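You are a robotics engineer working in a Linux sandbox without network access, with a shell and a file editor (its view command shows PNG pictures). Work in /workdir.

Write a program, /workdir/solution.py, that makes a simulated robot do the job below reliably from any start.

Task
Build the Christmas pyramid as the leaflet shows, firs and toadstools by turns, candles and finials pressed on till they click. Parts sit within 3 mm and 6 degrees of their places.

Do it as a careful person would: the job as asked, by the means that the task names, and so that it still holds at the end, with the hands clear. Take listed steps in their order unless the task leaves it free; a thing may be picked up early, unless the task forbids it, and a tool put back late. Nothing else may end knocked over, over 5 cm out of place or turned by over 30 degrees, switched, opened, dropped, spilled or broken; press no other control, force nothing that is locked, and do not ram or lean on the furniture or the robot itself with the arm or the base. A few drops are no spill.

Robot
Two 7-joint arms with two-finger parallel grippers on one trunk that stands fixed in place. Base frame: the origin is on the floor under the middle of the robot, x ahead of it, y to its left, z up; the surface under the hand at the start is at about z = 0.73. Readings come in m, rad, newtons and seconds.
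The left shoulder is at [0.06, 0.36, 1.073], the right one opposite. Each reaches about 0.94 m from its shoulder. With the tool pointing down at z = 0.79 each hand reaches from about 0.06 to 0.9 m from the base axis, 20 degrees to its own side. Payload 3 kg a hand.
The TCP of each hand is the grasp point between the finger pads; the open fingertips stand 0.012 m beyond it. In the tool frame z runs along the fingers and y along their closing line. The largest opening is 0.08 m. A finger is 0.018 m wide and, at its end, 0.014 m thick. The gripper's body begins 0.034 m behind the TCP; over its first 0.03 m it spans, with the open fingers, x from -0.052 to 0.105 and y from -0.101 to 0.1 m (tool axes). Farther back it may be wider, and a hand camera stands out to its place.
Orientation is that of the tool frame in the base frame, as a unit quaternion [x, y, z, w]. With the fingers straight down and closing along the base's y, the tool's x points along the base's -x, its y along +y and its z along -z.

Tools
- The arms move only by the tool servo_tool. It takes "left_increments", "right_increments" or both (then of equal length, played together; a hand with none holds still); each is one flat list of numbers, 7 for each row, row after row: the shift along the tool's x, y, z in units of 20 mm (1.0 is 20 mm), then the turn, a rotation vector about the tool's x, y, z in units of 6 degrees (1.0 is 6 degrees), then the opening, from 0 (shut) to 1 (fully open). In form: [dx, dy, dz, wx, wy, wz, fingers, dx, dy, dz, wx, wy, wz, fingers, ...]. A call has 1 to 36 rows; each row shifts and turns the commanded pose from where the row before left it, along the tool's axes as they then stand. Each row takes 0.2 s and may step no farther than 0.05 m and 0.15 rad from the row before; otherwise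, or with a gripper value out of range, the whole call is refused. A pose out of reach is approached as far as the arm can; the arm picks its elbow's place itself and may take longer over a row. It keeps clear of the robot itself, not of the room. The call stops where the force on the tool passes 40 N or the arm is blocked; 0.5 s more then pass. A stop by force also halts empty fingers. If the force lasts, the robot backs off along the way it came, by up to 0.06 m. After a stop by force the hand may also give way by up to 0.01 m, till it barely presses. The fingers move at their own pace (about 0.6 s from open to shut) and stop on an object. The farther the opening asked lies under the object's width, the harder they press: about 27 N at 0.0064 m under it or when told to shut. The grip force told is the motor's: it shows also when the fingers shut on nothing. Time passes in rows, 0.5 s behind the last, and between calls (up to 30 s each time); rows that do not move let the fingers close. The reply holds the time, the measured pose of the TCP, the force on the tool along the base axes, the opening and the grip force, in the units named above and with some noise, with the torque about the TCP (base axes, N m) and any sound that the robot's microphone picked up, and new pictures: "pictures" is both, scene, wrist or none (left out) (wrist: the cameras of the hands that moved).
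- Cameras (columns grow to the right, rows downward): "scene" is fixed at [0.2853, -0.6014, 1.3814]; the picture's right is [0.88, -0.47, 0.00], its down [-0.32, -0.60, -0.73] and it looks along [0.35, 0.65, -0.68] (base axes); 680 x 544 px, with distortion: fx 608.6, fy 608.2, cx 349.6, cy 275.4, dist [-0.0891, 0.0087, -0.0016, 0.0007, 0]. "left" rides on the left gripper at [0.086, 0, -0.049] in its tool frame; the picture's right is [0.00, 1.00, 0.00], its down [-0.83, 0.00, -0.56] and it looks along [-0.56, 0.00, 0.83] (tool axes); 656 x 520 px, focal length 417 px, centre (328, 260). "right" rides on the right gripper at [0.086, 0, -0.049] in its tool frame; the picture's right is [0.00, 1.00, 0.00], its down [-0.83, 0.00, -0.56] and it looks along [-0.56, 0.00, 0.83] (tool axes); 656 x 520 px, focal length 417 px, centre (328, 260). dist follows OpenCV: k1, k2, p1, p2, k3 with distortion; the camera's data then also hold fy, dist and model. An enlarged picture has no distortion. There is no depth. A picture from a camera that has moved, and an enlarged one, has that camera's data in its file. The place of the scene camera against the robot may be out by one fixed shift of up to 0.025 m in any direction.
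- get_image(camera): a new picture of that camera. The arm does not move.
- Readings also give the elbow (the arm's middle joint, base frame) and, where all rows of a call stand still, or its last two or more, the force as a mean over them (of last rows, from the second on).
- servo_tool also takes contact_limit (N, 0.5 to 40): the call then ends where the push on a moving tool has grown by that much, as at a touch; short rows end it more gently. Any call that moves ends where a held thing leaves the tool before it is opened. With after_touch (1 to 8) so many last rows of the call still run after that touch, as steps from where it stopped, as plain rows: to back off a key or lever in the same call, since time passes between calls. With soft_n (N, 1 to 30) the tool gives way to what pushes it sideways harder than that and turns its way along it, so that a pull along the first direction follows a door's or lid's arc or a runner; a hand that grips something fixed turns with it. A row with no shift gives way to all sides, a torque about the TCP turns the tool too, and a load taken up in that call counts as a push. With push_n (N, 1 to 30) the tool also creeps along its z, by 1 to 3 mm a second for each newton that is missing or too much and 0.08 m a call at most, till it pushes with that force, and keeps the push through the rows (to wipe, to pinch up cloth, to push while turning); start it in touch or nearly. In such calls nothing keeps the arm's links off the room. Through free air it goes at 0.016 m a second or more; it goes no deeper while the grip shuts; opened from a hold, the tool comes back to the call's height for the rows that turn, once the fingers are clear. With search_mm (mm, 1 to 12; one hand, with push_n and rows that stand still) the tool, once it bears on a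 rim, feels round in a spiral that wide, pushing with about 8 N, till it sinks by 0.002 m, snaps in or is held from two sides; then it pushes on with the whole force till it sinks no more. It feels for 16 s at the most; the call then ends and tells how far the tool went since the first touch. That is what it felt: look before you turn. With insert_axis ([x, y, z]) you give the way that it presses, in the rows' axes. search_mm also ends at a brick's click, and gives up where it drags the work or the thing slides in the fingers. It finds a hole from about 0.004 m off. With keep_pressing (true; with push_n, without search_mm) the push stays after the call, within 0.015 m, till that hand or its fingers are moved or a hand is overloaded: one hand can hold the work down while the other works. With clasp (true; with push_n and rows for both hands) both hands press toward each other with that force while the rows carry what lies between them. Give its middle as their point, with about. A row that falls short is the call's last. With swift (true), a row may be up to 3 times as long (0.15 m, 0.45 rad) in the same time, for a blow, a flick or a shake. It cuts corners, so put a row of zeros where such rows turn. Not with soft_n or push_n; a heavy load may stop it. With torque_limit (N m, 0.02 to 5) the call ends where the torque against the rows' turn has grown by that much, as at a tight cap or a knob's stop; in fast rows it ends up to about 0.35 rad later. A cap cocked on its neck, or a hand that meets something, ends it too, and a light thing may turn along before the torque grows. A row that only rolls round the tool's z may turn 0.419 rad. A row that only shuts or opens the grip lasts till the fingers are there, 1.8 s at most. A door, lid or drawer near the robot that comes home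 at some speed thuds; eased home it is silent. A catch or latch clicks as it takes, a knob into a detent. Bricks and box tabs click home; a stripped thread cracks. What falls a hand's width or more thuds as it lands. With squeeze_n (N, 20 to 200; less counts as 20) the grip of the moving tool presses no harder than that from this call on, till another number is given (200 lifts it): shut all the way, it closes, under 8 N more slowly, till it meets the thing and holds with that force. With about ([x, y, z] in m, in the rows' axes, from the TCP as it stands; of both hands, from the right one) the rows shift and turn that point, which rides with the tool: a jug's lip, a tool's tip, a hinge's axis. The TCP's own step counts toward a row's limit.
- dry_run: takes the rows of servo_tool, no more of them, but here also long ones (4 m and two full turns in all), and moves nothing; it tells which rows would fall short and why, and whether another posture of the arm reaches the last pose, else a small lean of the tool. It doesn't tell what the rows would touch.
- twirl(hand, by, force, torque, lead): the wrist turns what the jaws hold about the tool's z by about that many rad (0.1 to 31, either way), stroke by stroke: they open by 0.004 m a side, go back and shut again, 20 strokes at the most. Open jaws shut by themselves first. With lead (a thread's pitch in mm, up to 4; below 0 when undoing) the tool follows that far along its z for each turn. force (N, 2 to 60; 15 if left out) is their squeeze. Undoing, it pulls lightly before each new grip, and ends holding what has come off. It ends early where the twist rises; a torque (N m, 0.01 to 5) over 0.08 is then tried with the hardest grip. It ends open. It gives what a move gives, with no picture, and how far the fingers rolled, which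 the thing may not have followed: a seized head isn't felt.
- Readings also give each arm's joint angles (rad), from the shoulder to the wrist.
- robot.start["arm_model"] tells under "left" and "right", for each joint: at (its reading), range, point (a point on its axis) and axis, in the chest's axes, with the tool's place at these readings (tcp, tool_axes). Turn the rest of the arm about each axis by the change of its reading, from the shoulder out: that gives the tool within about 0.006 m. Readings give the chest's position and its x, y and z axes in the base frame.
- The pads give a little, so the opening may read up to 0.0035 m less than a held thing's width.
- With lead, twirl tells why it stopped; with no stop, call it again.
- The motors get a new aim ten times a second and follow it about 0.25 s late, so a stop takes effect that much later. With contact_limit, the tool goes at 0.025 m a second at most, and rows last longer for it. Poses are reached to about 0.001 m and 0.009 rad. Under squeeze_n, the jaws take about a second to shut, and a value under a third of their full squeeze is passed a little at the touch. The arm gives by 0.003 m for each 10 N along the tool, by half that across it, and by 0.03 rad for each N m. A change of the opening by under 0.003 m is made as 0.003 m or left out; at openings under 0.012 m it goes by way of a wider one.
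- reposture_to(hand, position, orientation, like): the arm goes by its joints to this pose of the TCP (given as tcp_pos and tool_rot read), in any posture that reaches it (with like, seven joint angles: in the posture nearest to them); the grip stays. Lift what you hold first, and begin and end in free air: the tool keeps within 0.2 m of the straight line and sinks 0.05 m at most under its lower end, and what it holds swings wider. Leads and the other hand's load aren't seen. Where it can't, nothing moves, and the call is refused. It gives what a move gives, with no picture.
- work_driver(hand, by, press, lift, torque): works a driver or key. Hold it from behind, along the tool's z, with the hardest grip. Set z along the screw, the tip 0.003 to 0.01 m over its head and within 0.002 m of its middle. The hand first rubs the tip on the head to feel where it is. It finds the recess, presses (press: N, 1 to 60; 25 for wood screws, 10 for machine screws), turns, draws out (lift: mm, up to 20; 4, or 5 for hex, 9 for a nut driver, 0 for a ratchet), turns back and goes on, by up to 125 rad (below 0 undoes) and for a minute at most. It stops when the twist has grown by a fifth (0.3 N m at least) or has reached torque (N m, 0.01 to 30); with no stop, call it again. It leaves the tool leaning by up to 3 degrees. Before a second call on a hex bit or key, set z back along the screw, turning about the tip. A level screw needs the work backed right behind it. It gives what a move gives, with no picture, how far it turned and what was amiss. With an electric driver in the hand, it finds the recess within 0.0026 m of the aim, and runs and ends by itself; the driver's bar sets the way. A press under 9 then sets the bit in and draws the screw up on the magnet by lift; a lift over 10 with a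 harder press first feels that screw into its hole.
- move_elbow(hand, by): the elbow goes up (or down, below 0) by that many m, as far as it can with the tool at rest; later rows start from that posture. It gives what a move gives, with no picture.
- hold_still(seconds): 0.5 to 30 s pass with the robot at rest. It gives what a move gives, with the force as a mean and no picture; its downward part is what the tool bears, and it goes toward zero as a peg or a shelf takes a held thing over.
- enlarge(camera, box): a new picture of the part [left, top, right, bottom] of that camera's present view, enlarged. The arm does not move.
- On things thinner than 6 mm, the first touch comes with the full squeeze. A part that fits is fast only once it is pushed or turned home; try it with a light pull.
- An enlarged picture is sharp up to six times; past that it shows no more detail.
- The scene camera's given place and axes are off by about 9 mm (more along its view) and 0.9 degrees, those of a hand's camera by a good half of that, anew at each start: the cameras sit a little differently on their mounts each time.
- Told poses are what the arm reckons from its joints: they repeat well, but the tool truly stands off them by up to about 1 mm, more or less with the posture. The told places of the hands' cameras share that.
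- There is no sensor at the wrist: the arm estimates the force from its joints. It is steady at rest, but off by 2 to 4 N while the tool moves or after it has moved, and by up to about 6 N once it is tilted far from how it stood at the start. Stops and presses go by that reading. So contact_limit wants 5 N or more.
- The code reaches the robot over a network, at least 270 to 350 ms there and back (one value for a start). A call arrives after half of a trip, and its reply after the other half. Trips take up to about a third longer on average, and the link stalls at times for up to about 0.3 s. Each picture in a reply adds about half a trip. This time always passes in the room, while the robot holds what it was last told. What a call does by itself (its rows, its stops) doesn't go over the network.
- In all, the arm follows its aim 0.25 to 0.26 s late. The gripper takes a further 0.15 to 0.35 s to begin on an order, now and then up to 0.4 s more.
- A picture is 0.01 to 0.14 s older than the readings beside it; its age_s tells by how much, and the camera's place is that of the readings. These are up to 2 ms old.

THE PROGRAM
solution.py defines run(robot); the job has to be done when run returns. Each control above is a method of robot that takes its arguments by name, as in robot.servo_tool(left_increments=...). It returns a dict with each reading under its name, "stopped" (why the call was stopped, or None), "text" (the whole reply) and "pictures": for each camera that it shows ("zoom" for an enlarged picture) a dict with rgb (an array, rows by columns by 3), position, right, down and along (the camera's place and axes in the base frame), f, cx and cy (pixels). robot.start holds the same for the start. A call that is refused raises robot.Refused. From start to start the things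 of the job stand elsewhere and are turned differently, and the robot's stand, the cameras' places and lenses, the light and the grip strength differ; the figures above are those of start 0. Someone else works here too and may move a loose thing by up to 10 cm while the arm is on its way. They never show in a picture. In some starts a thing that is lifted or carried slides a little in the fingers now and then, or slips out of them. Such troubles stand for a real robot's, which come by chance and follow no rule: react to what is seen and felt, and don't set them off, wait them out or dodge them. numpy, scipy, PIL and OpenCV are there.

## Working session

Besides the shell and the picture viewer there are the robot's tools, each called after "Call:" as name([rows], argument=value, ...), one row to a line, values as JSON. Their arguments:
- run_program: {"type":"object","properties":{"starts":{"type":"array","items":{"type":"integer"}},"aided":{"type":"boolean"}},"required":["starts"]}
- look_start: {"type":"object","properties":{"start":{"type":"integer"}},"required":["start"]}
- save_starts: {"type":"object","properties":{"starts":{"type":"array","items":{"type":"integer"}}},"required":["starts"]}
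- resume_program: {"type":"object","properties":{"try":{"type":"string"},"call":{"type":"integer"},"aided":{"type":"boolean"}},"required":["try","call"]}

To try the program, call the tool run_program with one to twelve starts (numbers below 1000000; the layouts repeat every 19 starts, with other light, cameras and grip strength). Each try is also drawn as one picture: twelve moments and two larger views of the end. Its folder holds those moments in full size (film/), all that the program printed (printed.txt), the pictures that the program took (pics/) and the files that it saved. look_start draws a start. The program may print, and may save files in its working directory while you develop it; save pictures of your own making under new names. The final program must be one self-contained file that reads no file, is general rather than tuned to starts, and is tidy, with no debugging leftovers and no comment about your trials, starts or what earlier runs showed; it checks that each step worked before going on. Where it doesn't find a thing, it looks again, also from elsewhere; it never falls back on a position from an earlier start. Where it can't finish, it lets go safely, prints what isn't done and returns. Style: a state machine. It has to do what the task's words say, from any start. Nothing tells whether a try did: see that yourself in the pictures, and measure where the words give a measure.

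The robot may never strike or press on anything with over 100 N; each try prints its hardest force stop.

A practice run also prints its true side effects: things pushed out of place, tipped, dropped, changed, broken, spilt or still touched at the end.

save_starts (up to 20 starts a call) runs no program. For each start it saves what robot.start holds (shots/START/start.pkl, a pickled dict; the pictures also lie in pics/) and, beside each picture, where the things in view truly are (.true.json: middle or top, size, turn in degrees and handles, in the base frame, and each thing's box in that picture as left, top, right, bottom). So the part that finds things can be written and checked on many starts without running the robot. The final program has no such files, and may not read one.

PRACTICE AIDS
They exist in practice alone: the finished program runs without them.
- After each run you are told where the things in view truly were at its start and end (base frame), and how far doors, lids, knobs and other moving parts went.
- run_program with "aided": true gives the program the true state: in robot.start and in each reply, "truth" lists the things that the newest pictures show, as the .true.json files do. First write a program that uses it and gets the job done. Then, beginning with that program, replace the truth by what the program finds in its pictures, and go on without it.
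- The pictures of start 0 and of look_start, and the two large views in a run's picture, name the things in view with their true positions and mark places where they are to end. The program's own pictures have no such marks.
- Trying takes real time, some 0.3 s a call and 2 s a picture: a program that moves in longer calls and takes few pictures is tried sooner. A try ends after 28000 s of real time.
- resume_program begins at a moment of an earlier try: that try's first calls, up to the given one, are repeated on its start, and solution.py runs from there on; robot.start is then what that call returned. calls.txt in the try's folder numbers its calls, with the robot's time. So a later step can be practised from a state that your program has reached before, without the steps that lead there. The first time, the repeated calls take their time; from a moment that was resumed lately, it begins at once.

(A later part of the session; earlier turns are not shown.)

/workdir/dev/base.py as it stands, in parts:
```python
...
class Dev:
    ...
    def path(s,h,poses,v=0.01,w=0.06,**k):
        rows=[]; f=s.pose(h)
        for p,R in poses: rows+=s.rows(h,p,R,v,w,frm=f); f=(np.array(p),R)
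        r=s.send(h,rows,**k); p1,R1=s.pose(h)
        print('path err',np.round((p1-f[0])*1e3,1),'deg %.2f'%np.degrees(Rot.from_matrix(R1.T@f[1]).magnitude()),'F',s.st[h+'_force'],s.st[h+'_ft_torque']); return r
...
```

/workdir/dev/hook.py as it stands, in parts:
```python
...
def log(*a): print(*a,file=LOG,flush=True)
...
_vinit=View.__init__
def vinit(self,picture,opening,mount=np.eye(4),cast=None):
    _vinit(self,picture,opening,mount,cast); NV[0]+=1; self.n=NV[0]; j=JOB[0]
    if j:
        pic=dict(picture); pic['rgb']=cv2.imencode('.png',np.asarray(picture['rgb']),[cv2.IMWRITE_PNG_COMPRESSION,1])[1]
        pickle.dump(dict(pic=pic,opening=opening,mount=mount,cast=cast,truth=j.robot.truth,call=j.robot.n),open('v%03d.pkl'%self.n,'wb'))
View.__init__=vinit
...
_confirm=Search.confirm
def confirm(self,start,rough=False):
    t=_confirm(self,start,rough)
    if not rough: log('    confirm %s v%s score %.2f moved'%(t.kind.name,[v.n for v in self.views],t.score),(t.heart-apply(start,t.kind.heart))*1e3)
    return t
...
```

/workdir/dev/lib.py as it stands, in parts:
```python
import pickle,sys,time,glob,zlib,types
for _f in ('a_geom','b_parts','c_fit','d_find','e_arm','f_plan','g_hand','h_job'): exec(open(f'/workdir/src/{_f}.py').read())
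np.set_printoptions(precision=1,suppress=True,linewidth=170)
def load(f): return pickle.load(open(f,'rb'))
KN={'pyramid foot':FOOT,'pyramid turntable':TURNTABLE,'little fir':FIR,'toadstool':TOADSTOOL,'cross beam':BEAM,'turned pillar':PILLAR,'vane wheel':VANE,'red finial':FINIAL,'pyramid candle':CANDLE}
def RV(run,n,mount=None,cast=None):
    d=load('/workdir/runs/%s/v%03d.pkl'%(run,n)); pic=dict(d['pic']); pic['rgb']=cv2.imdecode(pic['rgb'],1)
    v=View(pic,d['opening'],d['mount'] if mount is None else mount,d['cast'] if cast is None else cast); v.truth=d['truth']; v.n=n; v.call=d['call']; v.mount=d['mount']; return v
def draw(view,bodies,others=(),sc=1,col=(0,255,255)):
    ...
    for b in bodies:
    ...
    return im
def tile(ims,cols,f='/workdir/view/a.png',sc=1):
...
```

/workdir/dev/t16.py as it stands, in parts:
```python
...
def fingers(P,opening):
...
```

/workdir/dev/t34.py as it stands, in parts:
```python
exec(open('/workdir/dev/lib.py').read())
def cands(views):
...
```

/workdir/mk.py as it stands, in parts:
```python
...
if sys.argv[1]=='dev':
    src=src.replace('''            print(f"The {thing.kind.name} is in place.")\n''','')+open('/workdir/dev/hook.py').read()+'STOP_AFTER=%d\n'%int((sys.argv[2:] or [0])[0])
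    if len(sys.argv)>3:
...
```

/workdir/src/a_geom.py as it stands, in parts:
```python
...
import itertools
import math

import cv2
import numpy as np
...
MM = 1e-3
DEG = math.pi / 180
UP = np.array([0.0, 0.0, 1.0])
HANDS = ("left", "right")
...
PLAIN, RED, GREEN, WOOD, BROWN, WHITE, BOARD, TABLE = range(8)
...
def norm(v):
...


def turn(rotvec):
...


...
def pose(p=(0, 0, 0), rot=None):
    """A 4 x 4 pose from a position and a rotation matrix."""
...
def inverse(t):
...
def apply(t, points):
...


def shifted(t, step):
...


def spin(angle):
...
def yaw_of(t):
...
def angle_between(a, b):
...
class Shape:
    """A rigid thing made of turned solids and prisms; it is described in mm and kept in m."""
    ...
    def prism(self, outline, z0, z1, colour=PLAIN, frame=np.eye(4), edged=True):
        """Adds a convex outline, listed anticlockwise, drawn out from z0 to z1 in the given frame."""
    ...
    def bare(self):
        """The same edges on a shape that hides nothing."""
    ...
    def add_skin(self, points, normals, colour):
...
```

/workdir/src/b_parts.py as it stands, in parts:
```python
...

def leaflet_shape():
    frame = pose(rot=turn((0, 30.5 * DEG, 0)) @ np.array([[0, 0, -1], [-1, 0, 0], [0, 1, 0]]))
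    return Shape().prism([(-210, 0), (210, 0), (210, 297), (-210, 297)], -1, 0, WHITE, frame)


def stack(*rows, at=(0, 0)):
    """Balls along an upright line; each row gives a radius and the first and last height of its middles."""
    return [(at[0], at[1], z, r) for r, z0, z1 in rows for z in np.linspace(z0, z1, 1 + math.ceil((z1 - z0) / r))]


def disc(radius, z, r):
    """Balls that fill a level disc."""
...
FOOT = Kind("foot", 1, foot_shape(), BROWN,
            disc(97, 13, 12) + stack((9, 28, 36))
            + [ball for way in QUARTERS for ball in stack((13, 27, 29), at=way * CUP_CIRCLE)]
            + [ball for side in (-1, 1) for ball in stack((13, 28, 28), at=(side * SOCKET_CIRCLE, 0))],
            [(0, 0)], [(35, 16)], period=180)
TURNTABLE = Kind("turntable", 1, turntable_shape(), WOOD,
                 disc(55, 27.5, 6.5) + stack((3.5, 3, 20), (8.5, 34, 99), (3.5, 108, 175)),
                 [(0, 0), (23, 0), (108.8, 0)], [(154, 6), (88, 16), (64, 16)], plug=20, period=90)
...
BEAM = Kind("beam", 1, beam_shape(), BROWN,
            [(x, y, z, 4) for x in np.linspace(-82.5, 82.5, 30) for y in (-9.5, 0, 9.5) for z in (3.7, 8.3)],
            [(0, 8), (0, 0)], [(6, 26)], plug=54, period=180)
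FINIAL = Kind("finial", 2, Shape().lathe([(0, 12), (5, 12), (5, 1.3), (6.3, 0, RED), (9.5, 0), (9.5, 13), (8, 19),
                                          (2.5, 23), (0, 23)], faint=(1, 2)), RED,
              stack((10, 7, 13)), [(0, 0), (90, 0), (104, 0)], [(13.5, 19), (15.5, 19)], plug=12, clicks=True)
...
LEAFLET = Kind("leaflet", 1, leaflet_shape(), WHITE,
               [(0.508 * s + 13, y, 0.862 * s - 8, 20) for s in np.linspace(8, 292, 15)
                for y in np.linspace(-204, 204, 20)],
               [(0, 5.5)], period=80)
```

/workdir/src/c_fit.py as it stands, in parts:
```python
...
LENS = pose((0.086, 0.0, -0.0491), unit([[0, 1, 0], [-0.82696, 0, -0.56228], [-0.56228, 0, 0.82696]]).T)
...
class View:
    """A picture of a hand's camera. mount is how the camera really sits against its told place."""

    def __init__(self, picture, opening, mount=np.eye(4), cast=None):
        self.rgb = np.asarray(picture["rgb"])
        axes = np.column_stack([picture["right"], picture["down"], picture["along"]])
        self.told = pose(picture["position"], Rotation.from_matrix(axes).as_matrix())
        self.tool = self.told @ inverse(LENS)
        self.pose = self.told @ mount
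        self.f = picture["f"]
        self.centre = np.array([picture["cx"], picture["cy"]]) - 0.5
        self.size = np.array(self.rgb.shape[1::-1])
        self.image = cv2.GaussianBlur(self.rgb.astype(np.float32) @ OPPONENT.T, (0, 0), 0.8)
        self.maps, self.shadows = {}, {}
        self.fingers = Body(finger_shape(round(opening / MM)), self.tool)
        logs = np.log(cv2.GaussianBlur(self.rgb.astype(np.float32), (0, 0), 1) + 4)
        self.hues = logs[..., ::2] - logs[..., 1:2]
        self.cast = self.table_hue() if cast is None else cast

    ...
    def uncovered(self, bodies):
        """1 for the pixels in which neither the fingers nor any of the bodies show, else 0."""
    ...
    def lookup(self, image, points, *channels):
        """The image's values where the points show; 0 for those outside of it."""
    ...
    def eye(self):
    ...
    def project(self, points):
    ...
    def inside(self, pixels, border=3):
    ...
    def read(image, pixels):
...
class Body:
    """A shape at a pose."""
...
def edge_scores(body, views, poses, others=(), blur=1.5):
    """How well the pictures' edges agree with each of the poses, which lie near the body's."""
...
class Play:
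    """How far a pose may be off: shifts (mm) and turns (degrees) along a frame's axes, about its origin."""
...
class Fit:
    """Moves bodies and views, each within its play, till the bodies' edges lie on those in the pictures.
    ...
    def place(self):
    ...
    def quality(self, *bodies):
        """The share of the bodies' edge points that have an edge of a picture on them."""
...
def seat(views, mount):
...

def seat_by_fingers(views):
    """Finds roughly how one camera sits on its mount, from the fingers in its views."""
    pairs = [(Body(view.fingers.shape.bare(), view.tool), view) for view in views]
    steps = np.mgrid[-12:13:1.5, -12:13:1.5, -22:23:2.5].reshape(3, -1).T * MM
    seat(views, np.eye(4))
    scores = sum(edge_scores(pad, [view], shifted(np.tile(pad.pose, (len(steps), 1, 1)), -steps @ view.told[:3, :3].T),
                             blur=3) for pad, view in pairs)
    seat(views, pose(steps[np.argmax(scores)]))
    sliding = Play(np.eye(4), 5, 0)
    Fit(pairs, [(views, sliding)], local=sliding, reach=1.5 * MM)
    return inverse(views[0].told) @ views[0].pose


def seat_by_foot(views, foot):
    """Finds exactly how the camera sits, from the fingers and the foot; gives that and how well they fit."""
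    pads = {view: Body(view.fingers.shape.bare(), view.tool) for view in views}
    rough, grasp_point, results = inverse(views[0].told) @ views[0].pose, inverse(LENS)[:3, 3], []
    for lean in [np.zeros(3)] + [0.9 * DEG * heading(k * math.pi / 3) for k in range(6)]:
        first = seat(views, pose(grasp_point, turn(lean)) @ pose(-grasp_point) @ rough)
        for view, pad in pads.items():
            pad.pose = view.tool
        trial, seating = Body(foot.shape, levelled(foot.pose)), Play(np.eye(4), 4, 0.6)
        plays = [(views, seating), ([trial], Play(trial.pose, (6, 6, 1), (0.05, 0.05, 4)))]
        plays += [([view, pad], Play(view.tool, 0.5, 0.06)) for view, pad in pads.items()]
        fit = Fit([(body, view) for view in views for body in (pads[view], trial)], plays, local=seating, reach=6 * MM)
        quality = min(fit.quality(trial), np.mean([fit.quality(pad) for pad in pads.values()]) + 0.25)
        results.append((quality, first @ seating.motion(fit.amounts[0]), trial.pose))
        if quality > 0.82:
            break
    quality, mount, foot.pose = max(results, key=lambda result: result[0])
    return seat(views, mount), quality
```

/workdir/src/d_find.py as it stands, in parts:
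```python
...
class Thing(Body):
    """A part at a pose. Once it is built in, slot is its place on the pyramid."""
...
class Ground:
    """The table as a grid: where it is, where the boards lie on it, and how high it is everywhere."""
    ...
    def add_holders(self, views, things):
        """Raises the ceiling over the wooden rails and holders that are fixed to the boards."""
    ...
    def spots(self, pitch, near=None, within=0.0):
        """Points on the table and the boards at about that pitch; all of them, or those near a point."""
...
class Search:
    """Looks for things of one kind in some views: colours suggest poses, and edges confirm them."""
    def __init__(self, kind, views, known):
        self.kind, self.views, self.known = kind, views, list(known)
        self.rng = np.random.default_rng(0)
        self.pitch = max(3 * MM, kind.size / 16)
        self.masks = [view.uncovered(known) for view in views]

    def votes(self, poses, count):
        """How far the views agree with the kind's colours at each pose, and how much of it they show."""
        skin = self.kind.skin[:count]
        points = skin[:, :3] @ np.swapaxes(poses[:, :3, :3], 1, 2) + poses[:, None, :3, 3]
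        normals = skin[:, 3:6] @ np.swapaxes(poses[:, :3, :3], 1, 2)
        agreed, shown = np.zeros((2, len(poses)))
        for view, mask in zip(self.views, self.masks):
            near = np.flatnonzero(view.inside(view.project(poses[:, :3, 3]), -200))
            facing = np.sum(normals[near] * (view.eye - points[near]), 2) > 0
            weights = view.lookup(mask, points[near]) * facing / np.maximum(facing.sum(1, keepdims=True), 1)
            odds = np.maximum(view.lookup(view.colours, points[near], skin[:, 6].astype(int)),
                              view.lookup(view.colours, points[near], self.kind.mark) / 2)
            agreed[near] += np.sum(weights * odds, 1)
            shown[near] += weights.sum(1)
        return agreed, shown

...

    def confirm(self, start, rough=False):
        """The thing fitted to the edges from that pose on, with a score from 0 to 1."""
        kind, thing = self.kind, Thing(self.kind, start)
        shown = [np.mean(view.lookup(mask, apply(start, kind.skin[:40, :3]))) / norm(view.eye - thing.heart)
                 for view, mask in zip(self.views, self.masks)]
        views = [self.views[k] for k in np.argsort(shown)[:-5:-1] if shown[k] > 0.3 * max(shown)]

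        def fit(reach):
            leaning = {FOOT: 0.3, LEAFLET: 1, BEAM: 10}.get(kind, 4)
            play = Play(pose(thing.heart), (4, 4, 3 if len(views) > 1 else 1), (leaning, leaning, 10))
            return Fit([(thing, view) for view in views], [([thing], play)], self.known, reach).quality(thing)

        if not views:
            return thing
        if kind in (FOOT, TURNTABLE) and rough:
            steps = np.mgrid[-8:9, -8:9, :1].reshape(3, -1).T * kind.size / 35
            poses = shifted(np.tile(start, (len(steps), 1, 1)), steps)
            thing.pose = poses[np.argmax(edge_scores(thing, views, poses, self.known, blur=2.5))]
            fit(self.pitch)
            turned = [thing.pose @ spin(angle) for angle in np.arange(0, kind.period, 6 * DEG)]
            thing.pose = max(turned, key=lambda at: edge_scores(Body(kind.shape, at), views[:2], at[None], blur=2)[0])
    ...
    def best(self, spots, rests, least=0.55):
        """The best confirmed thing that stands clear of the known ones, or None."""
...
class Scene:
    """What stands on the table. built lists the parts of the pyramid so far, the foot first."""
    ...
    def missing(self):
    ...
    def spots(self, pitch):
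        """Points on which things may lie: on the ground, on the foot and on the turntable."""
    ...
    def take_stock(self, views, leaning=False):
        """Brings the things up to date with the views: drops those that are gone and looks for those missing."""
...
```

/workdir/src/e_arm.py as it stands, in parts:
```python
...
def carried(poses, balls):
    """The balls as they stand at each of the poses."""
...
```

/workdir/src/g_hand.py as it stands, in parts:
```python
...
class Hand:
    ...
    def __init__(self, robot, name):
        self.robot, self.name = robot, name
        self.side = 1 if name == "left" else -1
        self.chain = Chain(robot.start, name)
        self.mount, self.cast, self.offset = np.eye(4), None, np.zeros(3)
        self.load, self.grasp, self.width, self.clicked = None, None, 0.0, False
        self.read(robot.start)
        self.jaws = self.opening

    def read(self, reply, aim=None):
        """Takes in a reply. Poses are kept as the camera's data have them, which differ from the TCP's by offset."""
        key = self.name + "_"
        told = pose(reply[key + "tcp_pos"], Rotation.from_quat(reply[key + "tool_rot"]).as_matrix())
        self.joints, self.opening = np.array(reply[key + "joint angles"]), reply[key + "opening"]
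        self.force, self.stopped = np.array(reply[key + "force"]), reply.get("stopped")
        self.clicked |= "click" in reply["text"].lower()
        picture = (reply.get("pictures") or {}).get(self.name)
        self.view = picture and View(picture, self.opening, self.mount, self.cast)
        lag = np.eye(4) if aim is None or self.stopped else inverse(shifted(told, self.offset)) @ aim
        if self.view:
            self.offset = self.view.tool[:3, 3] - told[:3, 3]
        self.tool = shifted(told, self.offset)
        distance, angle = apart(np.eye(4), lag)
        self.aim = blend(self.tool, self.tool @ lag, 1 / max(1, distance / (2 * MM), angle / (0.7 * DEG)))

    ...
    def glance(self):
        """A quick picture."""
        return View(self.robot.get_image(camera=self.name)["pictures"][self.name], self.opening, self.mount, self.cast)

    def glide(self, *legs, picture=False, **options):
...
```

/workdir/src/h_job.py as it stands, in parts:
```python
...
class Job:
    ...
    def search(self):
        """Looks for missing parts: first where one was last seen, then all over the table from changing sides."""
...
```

```bash
cd /workdir && cat > dev/ed.py <<'E'
def sub(f,a,b,n=1):
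    p='/workdir/'+(f if '/' in f else 'src/'+f+'.py'); s=open(p).read()
    assert s.count(a)==n,(f,s.count(a),a[:80]); open(p,'w').write(s.replace(a,b))
def between(f,a,b,new):
    p='/workdir/'+(f if '/' in f else 'src/'+f+'.py'); s=open(p).read(); assert s.count(a)==1,(f,s.count(a),a); i=s.index(a); j=s.index(b,i+1) if b else len(s)
    open(p,'w').write(s[:i]+new+s[j:])
E
cat > /tmp/e1.py <<'E'
exec(open('/workdir/dev/ed.py').read())
between('c_fit','    """A picture of a hand\'s camera.','        self.f = picture','''    """A picture of a hand's camera. mount is how the camera really sits against its told place."""

    def __init__(self, picture, opening, mount=np.eye(4), cast=None, bias=np.zeros(3)):
        self.picture, self.rgb, self.opening = picture, np.asarray(picture["rgb"]), opening
        axes = np.column_stack([picture["right"], picture["down"], picture["along"]])
        self.told = pose(picture["position"] + bias, Rotation.from_matrix(axes).as_matrix())
        self.tool = self.told @ inverse(LENS)
        self.pose = self.told @ mount
''')
between('c_fit','def seat_by_fingers(views):','def seat_by_foot','''def seat_by_fingers(views):
    """Finds roughly how one camera sits on its mount, from the dark pads and bright backs of the fingers."""
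    pairs = [(Body(view.fingers.shape.bare(), view.tool), view) for view in views]
    steps, scores, results = np.mgrid[-12:13, -12:13, -24:25:2].reshape(3, -1).T * MM, 0, []
    seat(views, np.eye(4))
    for pad, view in pairs:
        poses = shifted(np.tile(pad.pose, (len(steps), 1, 1)), -steps @ view.told[:3, :3].T)
        scores += edge_scores(pad, [view], poses, blur=2)
        light = np.log(view.image[..., 0] + 8)
        for side in (-1, 1):
            probes = [(8.75, side * (view.opening / 2 / MM + y), z, 0) for y in (4, 7.3, 9.8, 12.2) for z in (-4.5, 1, 7)]
            values = view.read(light, view.project(carried(poses, np.array(probes) * MM)[..., :3]))
            scores += 0.375 * np.clip(values[:, 6:].min(1) - values[:, :6].max(1), 0, 0.4)
    for step in steps[np.argsort(-scores)[:3]]:
        seat(views, pose(step))
        sliding = Play(np.eye(4), 5, 0.3)
        fit = Fit(pairs, [(views, sliding)], local=sliding, reach=1.5 * MM)
        results.append((fit.quality(*dict(pairs)), inverse(views[0].told) @ views[0].pose))
    seat(views, max(results, key=lambda result: result[0])[1])


''')
sub('c_fit','for pad in pads.values()]) + 0.25)','for pad in pads.values()]) + 0.05)')
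between('b_parts','def leaflet_shape():','def stack(','''def leaflet_shape():
    """The leaning sheet. It is known by its lower end and by the table in front of that."""
    frame = pose(rot=turn((0, 30.5 * DEG, 0)) @ np.array([[0, 0, -1], [-1, 0, 0], [0, 1, 0]]))
    shape = Shape().prism([(-210, 0), (210, 0), (210, 297), (-210, 297)], -1, 0, PLAIN, frame)
    sheet = np.mgrid[-200:201:20, 10:60:16, :1].reshape(3, -1).T * MM
    shape.add_skin(apply(frame, sheet), frame[:3, 2], WHITE)
    shape.add_skin(np.mgrid[-30:-9:20, -200:201:20, :1].reshape(3, -1).T * MM, UP, TABLE)
    return shape


''')
sub('d_find','''        self.masks = [view.uncovered(known) for view in views]
''','''        screens = [thing for thing in known if thing.kind not in (FOOT, TURNTABLE) or thing.kind.mark == kind.mark]
        self.masks = [view.uncovered(screens) for view in views]
''')
sub('d_find','near = np.flatnonzero(view.inside(view.project(poses[:, :3, 3]), -200))','near = np.flatnonzero(view.inside(view.project(poses[:, :3, 3]), -60 - 2000 * self.kind.size))')
between('d_find','    def confirm(self, start, rough=False):','        if not views:','''    def confirm(self, start, rough=False, leaning=4):
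        """The thing fitted to the edges from that pose on, with a score from 0 to 1."""
        kind, thing = self.kind, Thing(self.kind, start)
        shown = [np.mean(view.lookup(mask, apply(start, kind.skin[:40, :3]))) / norm(view.eye - thing.heart)
                 for view, mask in zip(self.views, self.masks)]
        views = [self.views[k] for k in np.argsort(shown)[:-5:-1] if shown[k] > 0.3 * max(shown)]
        leaning *= {FOOT: 0.08, LEAFLET: 0.25, BEAM: 2.5}.get(kind, 1)

        def fit(reach):
            plays = [([thing], Play(pose(thing.heart), (4, 4, 3 if len(views) > 1 else 1), (leaning, leaning, 10)))]
            plays += [([view], Play(view.tool, 0.5, 0)) for view in views[1:]]
            done = Fit([(thing, view) for view in views], plays, self.known, reach)
            for view in views[1:]:
                view.pose = done.first[view]
            return done.quality(thing)

''')
sub('g_hand','self.mount, self.cast, self.offset = np.eye(4), None, np.zeros(3)','self.mount, self.cast, self.bias, self.offset = np.eye(4), None, np.zeros(3), np.zeros(3)')
sub('g_hand','''        self.clicked |= "click" in reply["text"].lower()
''','''        self.clicked |= bool(re.search("heard:.*(snap|click)", reply["text"]))
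''')
sub('a_geom','import math\n','import math\nimport re\n')
sub('g_hand','self.view = picture and View(picture, self.opening, self.mount, self.cast)','self.view = picture and self.develop(picture, self.opening)')
sub('g_hand','''        return View(self.robot.get_image(camera=self.name)["pictures"][self.name], self.opening, self.mount, self.cast)
''','''        return self.develop(self.robot.get_image(camera=self.name)["pictures"][self.name], self.opening)

    def develop(self, picture, opening):
        return View(picture, opening, self.mount, self.cast, self.bias)
''')
sub('dev/hook.py','''def vinit(self,picture,opening,mount=np.eye(4),cast=None):
    _vinit(self,picture,opening,mount,cast);''','''def vinit(self,picture,opening,mount=np.eye(4),cast=None,bias=np.zeros(3)):
    _vinit(self,picture,opening,mount,cast,bias);''')
sub('dev/hook.py','mount=mount,cast=cast,truth','mount=mount,cast=cast,bias=bias,truth')
sub('dev/hook.py','''def confirm(self,start,rough=False):
    t=_confirm(self,start,rough)''','''def confirm(self,start,rough=False,**k):
    t=_confirm(self,start,rough,**k)''')
sub('dev/lib.py',"d['cast'] if cast is None else cast);","d['cast'] if cast is None else cast,d.get('bias',np.zeros(3)));")
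E
python3 /tmp/e1.py && cat > dev/t35.py <<'E'
exec(open('/workdir/dev/lib.py').read())
def raw(run):
    if run.startswith('010'): return [[load('runs/%s/v%03d.pkl'%(run,n)) for n in r] for r in(range(3,8),range(8,13))]
    return [[load(f'runs/{run}/{h}{k}.pkl') for k in range(5)] for h in HANDS]
def pic(d):
    p=dict(d['pic'])
    if np.ndim(p['rgb'])<3: p['rgb']=cv2.imdecode(p['rgb'],1)
    return p
RUNS=('010_start0','010_start12','008_start2','009_start25','009_start32','009_start53','009_start66')
for run in RUNS[int(sys.argv[1])::2]:
    R=raw(run); T={(t['name'],*t['centre']):t for h in R for d in h for t in d['truth'] if t['name'] in KN}.values(); tf=[t for t in T if 'foot' in t['name']][0]; cal=[]
    for h in R:
        vs=[View(pic(d),d['opening']) for d in h[:2]]; b=Body(FOOT.shape,pose((*tf['centre'][:2],.73))@spin(tf['yaw']*DEG)); seat_by_fingers(vs); M,q=seat_by_foot(vs,b)
        cal.append((M,b.pose[:3,3],vs[0].cast)); print(run,'q %.2f'%q,(b.pose[:3,3]-(*tf['centre'][:2],.73))*1e3)
    mid=np.mean([c[1] for c in cal],0)
    vs=[View(pic(d),d['opening'],M,c,mid-p) for h,(M,p,c) in zip(R,cal) for d in h]
    t0=time.time(); S=Scene(Ground(vs)); S.take_stock(vs); S.ground.add_holders(vs,S.things); print(run,'%.1f'%(time.time()-t0),[k.name for k in S.missing()]); out=[]
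    for th in S.things:
        c=apply(th.pose,th.kind.middle); tt=[t for t in T if KN[t['name']] is th.kind]
        if tt: t=min(tt,key=lambda t:norm(c-t['centre'])); out.append('%s %.2f %.1f/%.0f'%(th.kind.name[:3],th.score,norm(c-t['centre'])*1e3,angle_between(UP,th.pose[:3,2])/DEG-t['tilt']))
        else: out.append('%s %.2f %s %.0f'%(th.kind.name,th.score,th.pose[:3,3]*1e3,yaw_of(th.pose)/DEG))
    print('  ',' | '.join(out))
    cv2.imwrite(f'/workdir/view/g_{run}.png',np.uint8((S.ground.ceiling-.73)*8000+S.ground.table*50)[60:260,120:600])
E
export OMP_NUM_THREADS=1 OPENBLAS_NUM_THREADS=1; python3 dev/t35.py 0 > /tmp/o0 2>&1 & python3 dev/t35.py 1 > /tmp/o1 2>&1; wait; cat /tmp/o0 /tmp/o1
```

```text
010_start0 q 0.84 [1.5 0.5 0.6]
010_start0 q 0.85 [ 0.5 -1.3  0. ]
010_start0 46.2 []
   foo 0.74 1.1/0 | leaflet 0.99 [920.4  20.3 735.5] -5 | tur 0.75 1.5/0 | van 0.92 1.3/0 | bea 0.95 1.8/3 | pil 0.89 1.7/0 | pil 0.84 1.6/0 | toa 0.97 1.4/0 | toa 0.96 1.4/0 | can 0.82 2.3/0 | can 0.81 1.3/0 | can 0.76 1.6/0 | can 0.71 2.4/0 | fir 0.92 0.9/0 | fir 0.95 1.0/0 | fin 0.77 5.2/-28 | fin 0.75 1.5/-2
008_start2 q 0.90 [ 1.3 -0.8 -0.2]
008_start2 q 0.88 [-0.2  0.7 -0.7]
008_start2 43.0 ['finial']
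   foo 0.77 0.8/0 | leaflet 0.99 [987.9   4.7 735.5] -0 | tur 0.80 1.4/0 | van 0.96 1.0/0 | bea 0.99 1.4/0 | pil 0.87 1.2/0 | pil 0.90 1.4/0 | toa 0.94 0.9/-0 | toa 0.96 1.1/0 | can 0.90 1.0/0 | can 0.80 1.2/3 | can 0.85 0.7/0 | can 0.82 0.6/0 | fir 0.87 1.5/-1 | fir 0.82 0.6/0 | fin 0.88 1.9/0
009_start32 q 0.86 [0.2 0.4 0.3]
009_start32 q 0.86 [ 0.1 -0.7  0.3]
009_start32 46.9 []
   foo 0.76 0.4/0 | leaflet 0.98 [960.6  70.5 735.5] 0 | tur 0.78 1.4/0 | van 0.95 1.1/0 | bea 0.99 0.6/-1 | pil 0.87 1.0/0 | pil 0.85 1.0/0 | toa 0.97 1.2/0 | toa 0.96 0.8/0 | can 0.84 1.4/0 | can 0.82 0.4/0 | can 0.85 1.0/0 | can 0.86 1.2/0 | fir 0.87 2.3/-2 | fir 0.82 0.8/0 | fin 0.88 2.3/-0 | fin 0.80 1.9/-4
009_start66 q 0.88 [0.2 0.8 0.1]
009_start66 q 0.90 [ 0.3  1.3 -1.9]
009_start66 39.6 []
   foo 0.78 1.6/0 | leaflet 0.99 [964.6  21.2 735.5] 6 | tur 0.78 1.0/0 | van 0.96 2.2/0 | bea 0.94 2.5/5 | pil 0.88 3.0/0 | pil 0.89 1.4/0 | toa 0.98 2.1/-1 | toa 0.96 1.9/0 | can 0.81 1.0/0 | can 0.84 1.1/0 | can 0.87 1.4/0 | can 0.77 1.1/0 | fir 0.89 1.1/0 | fir 0.85 1.0/0 | fin 0.86 1.5/-4 | fin 0.82 2.2/-2
010_start12 q 0.90 [0.4 0.9 0.1]
010_start12 q 0.89 [ 1.9 -1.3  0.5]
010_start12 39.6 []
   foo 0.77 1.3/0 | leaflet 0.98 [909.4  70.4 730. ] 12 | tur 0.80 1.7/0 | van 0.93 2.2/0 | bea 0.93 3.1/5 | pil 0.87 2.0/0 | pil 0.81 1.7/0 | toa 0.96 1.2/0 | toa 0.95 1.7/0 | can 0.83 1.3/0 | can 0.81 0.8/0 | can 0.85 2.4/0 | can 0.83 1.9/0 | fir 0.92 1.2/0 | fir 0.89 1.3/0 | fin 0.85 1.8/1 | fin 0.79 5.1/-2
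009_start25 q 0.88 [-0.9 -1.3 -0.4]
009_start25 q 0.88 [ 0.1 -0.2 -0.7]
009_start25 45.5 []
   foo 0.74 0.9/0 | leaflet 0.99 [1027.7  226.6  735.5] 3 | tur 0.80 1.0/0 | van 0.93 0.7/0 | bea 0.98 2.0/6 | pil 0.87 1.1/0 | pil 0.84 0.5/0 | toa 0.96 0.8/0 | toa 0.96 0.7/0 | can 0.80 0.5/0 | can 0.88 0.2/0 | can 0.80 0.5/0 | can 0.78 0.5/0 | fir 0.90 0.5/0 | fir 0.86 1.4/0 | fin 0.82 0.6/2 | fin 0.86 1.1/-1
009_start53 q 0.86 [ 1.4 -0.2 -0.1]
009_start53 q 0.89 [ 0.1  0.5 -0.4]
009_start53 42.9 []
   foo 0.77 0.9/0 | leaflet 0.99 [980.9  54.6 735.5] -4 | tur 0.79 1.6/0 | van 0.96 1.3/0 | bea 0.97 0.6/0 | pil 0.89 0.6/0 | pil 0.88 0.6/0 | toa 0.94 1.9/0 | toa 0.95 2.2/-1 | can 0.81 0.6/0 | can 0.87 1.5/0 | can 0.84 1.7/0 | can 0.85 1.8/0 | fir 0.87 0.6/0 | fir 0.82 0.4/0 | fin 0.90 1.2/0 | fin 0.68 4.7/1
```

```bash
cd /workdir && export OMP_NUM_THREADS=1 OPENBLAS_NUM_THREADS=1 && cat >> dev/lib.py <<'E'
def raw(run):
    if not run.startswith('00'): return [[load('runs/%s/v%03d.pkl'%(run,n)) for n in r] for r in(range(3,8),range(8,13))]
    return [[load(f'runs/{run}/{h}{k}.pkl') for k in range(5)] for h in HANDS]
def pic(d):
    p=dict(d['pic'])
    if np.ndim(p['rgb'])<3: p['rgb']=cv2.imdecode(p['rgb'],1)
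    return p
def survey(run):
    import os
    R=raw(run); T=list({(t['name'],*t['centre']):t for h in R for d in h for t in d['truth'] if t['name'] in KN}.values()); tf=[t for t in T if 'foot' in t['name']][0]; cal=[]; f='/tmp/cal_%s.pkl'%run
    if os.path.exists(f): cal=load(f)
    else:
        for h in R:
            vs=[View(pic(d),d['opening']) for d in h[:2]]; b=Body(FOOT.shape,pose((*tf['centre'][:2],.73))@spin(tf['yaw']*DEG)); seat_by_fingers(vs); M,q=seat_by_foot(vs,b); cal.append((M,b.pose[:3,3],vs[0].cast))
        pickle.dump(cal,open(f,'wb'))
    mid=np.mean([c[1] for c in cal],0)
    return [View(pic(d),d['opening'],M,c,mid-p) for h,(M,p,c) in zip(R,cal) for d in h],T
def crop(v,p,bodies=(),r=28,sc=5):
    u=v.project(np.array(p))
    if not v.inside(u,r): return None
    im=draw(v,list(bodies),sc=sc); x,y=(u*sc).astype(int); return im[y-r*sc:y+r*sc,x-r*sc:x+r*sc]
E
cat > dev/t36.py <<'E'
exec(open('/workdir/dev/lib.py').read())
ims=[]
_c=Search.confirm
def c(self,start,rough=False,**k):
    t=_c(self,start,rough,**k); print('    ',t.heart*1e3,t.pose[:3,2]*10,'%.2f'%t.score); return t
Search.confirm=c
for run,w in (('010_start0',1),('008_start2',1),('010_start12',0),('009_start53',0)):
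    vs,T=survey(run); S=Scene(Ground(vs))
    for t in T:
        if 'finial' in t['name']:
            print(run,t); s=Search(FINIAL,vs,[]); f=s.best(S.ground.spots(s.pitch,np.array(t['centre']),.03),FINIAL.rests,0)
            row=[x for x in (crop(v,t['centre'],[f] if f else [],r=22,sc=4) for v in vs) if x is not None][:4]; ims+=row+[row[0]*0]*(4-len(row))
tile(ims,8)
E
python3 dev/t36.py
```

```text
010_start0 {'name': 'red finial', 'centre': [0.53, -0.206, 0.749], 'size': [0.019, 0.019, 0.023], 'yaw': 11.0, 'tilt': 90, 'foot_top_z': [0.74, 0.759]}
     [ 530.1 -206.6  750. ] [9.8 2.  0.4] 0.75
     [ 530.8 -205.9  747.9] [ 2.8 -2.2  9.4] 0.58
     [ 528.2 -207.   750.1] [-9.6 -2.9 -0.2] 0.67
     [ 531.5 -206.   748.8] [ 3.9 -8.9 -2.2] 0.51
     [ 530.  -206.6  750.1] [9.8 2.1 0.3] 0.75
010_start0 {'name': 'red finial', 'centre': [0.557, -0.348, 0.739], 'size': [0.019, 0.019, 0.023], 'yaw': 114.0, 'tilt': 104, 'foot_top_z': [0.726, 0.753]}
     [ 559.8 -348.8  742.2] [ 1.2 -0.3  9.9] 0.62
     [ 561.1 -349.4  740.5] [ 8.8 -4.   2.7] 0.78
     [ 559.2 -349.8  743.1] [-3.6 -9.3 -0.4] 0.65
     [ 559.7 -350.2  741.9] [ 5.4  7.8 -3.1] 0.64
     [ 561.2 -349.6  740.3] [ 8.7 -4.   2.8] 0.79
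008_start2 {'name': 'red finial', 'centre': [0.615, -0.25, 0.751], 'size': [0.019, 0.019, 0.023], 'yaw': -89.0, 'tilt': 0, 'foot_top_z': [0.74, 0.763]}
     [ 616.  -250.5  749.7] [ 0.3 -9.4 -3.5] 0.47
     [ 614.6 -249.2  747.4] [-10.    0.3   0. ] 0.41
     [ 615.9 -249.6  751.3] [ 0.1 -0.1 10. ] 0.81
     [ 615.7 -250.3  748.4] [ 1.   9.2 -3.8] 0.53
     [ 613.9 -251.2  746.9] [-8.  -5.5  2.4] 0.26
     [ 614.1 -249.3  747.4] [-10.    0.4   0.1] 0.41
     [ 613.6 -250.8  751.1] [ 8.8 -0.7 -4.7] 0.36
     [ 616.1 -250.6  749.6] [ 0.4 -9.3 -3.6] 0.49
008_start2 {'name': 'red finial', 'centre': [0.61, -0.371, 0.749], 'size': [0.019, 0.019, 0.023], 'yaw': -45.0, 'tilt': 90, 'foot_top_z': [0.74, 0.759]}
     [ 611.2 -369.6  748.4] [ 3.3 -2.   9.2] 0.63
     [ 610.4 -368.9  749.6] [ 7.2 -6.9 -0.1] 0.88
     [ 612.4 -368.   750. ] [-1.8 -9.7 -1.8] 0.45
     [ 608.8 -367.5  749.7] [-7.1  7.  -0.1] 0.70
     [ 610.8 -366.8  756.7] [ 6.4  7.7 -0.8] 0.62
     [ 610.4 -368.9  749.6] [ 7.3 -6.9 -0. ] 0.88
010_start12 {'name': 'red finial', 'centre': [0.597, -0.106, 0.749], 'size': [0.019, 0.019, 0.023], 'yaw': -88.0, 'tilt': 90, 'foot_top_z': [0.74, 0.759]}
     [ 596.5 -101.4  753.1] [ 8.3  5.1 -2.2] 0.31
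     [ 598.1 -101.9  750.8] [-0.7 10.   0.3] 0.49
     [ 598.3 -101.9  752.6] [-0.8  1.8  9.8] 0.45
     [ 597.  -101.2  749. ] [-9.9 -0.6 -1.1] 0.36
     [ 598.3 -102.1  750.4] [-0.7 10.   0.3] 0.50
     [ 598.2 -104.5  750.4] [  0.4 -10.   -0.4] 0.58
     [ 598.2 -104.5  750.3] [  0.4 -10.   -0.4] 0.58
     [ 598.2 -102.   750.4] [-0.7 10.   0.3] 0.50
010_start12 {'name': 'red finial', 'centre': [0.578, -0.322, 0.739], 'size': [0.019, 0.019, 0.023], 'yaw': -40.0, 'tilt': 104, 'foot_top_z': [0.726, 0.753]}
     [ 578.4 -322.4  737.3] [-3.2  1.1  9.4] 0.58
     [ 578.1 -320.9  740.4] [ 9.7 -0.2 -2.5] 0.85
     [ 576.  -321.3  739.6] [-9.7  0.   2.5] 0.68
     [ 579.1 -317.3  745.3] [ 0.9 -9.7 -2.4] 0.55
     [ 576.  -321.1  739.6] [-9.7  0.3  2.3] 0.68
     [ 574.9 -321.8  732.1] [-0.8  9.7 -2.3] 0.71
009_start53 {'name': 'red finial', 'centre': [0.538, -0.199, 0.739], 'size': [0.019, 0.019, 0.023], 'yaw': 117.0, 'tilt': 90, 'foot_top_z': [0.728, 0.75]}
     [ 535.3 -199.8  741.3] [-3.8  1.9  9. ] 0.59
     [ 536.2 -199.4  742.9] [-9.2 -3.8 -1.2] 0.64
     [ 537.1 -199.4  741. ] [ 8.9  4.5 -0.6] 0.89
     [ 536.7 -200.1  742. ] [-9.8  0.9  1.7] 0.58
     [ 536.1 -202.3  741.8] [ 3.9 -8.9 -2.3] 0.61
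     [ 536.5 -200.2  741.7] [-9.7  1.4  2. ] 0.61
     [ 537.1 -199.4  741.2] [ 8.9  4.5 -0.6] 0.89
009_start53 {'name': 'red finial', 'centre': [0.581, -0.299, 0.749], 'size': [0.019, 0.019, 0.023], 'yaw': 123.0, 'tilt': 90, 'foot_top_z': [0.74, 0.759]}
     [ 581.5 -296.7  758.5] [2.6 0.4 9.7] 0.65
     [ 582.6 -300.   754.6] [ 5.2 -8.5 -0.8] 0.57
     [ 581.6 -299.1  750. ] [-6.   8.  -0.1] 0.90
     [ 583.6 -300.1  746.5] [ 8.1  5.8 -0.6] 0.59
     [ 581.7 -298.7  754.6] [ 2.1 -9.8 -0.5] 0.52
     [ 583.2 -301.2  751.9] [ 5.9 -8.   0.7] 0.71
```

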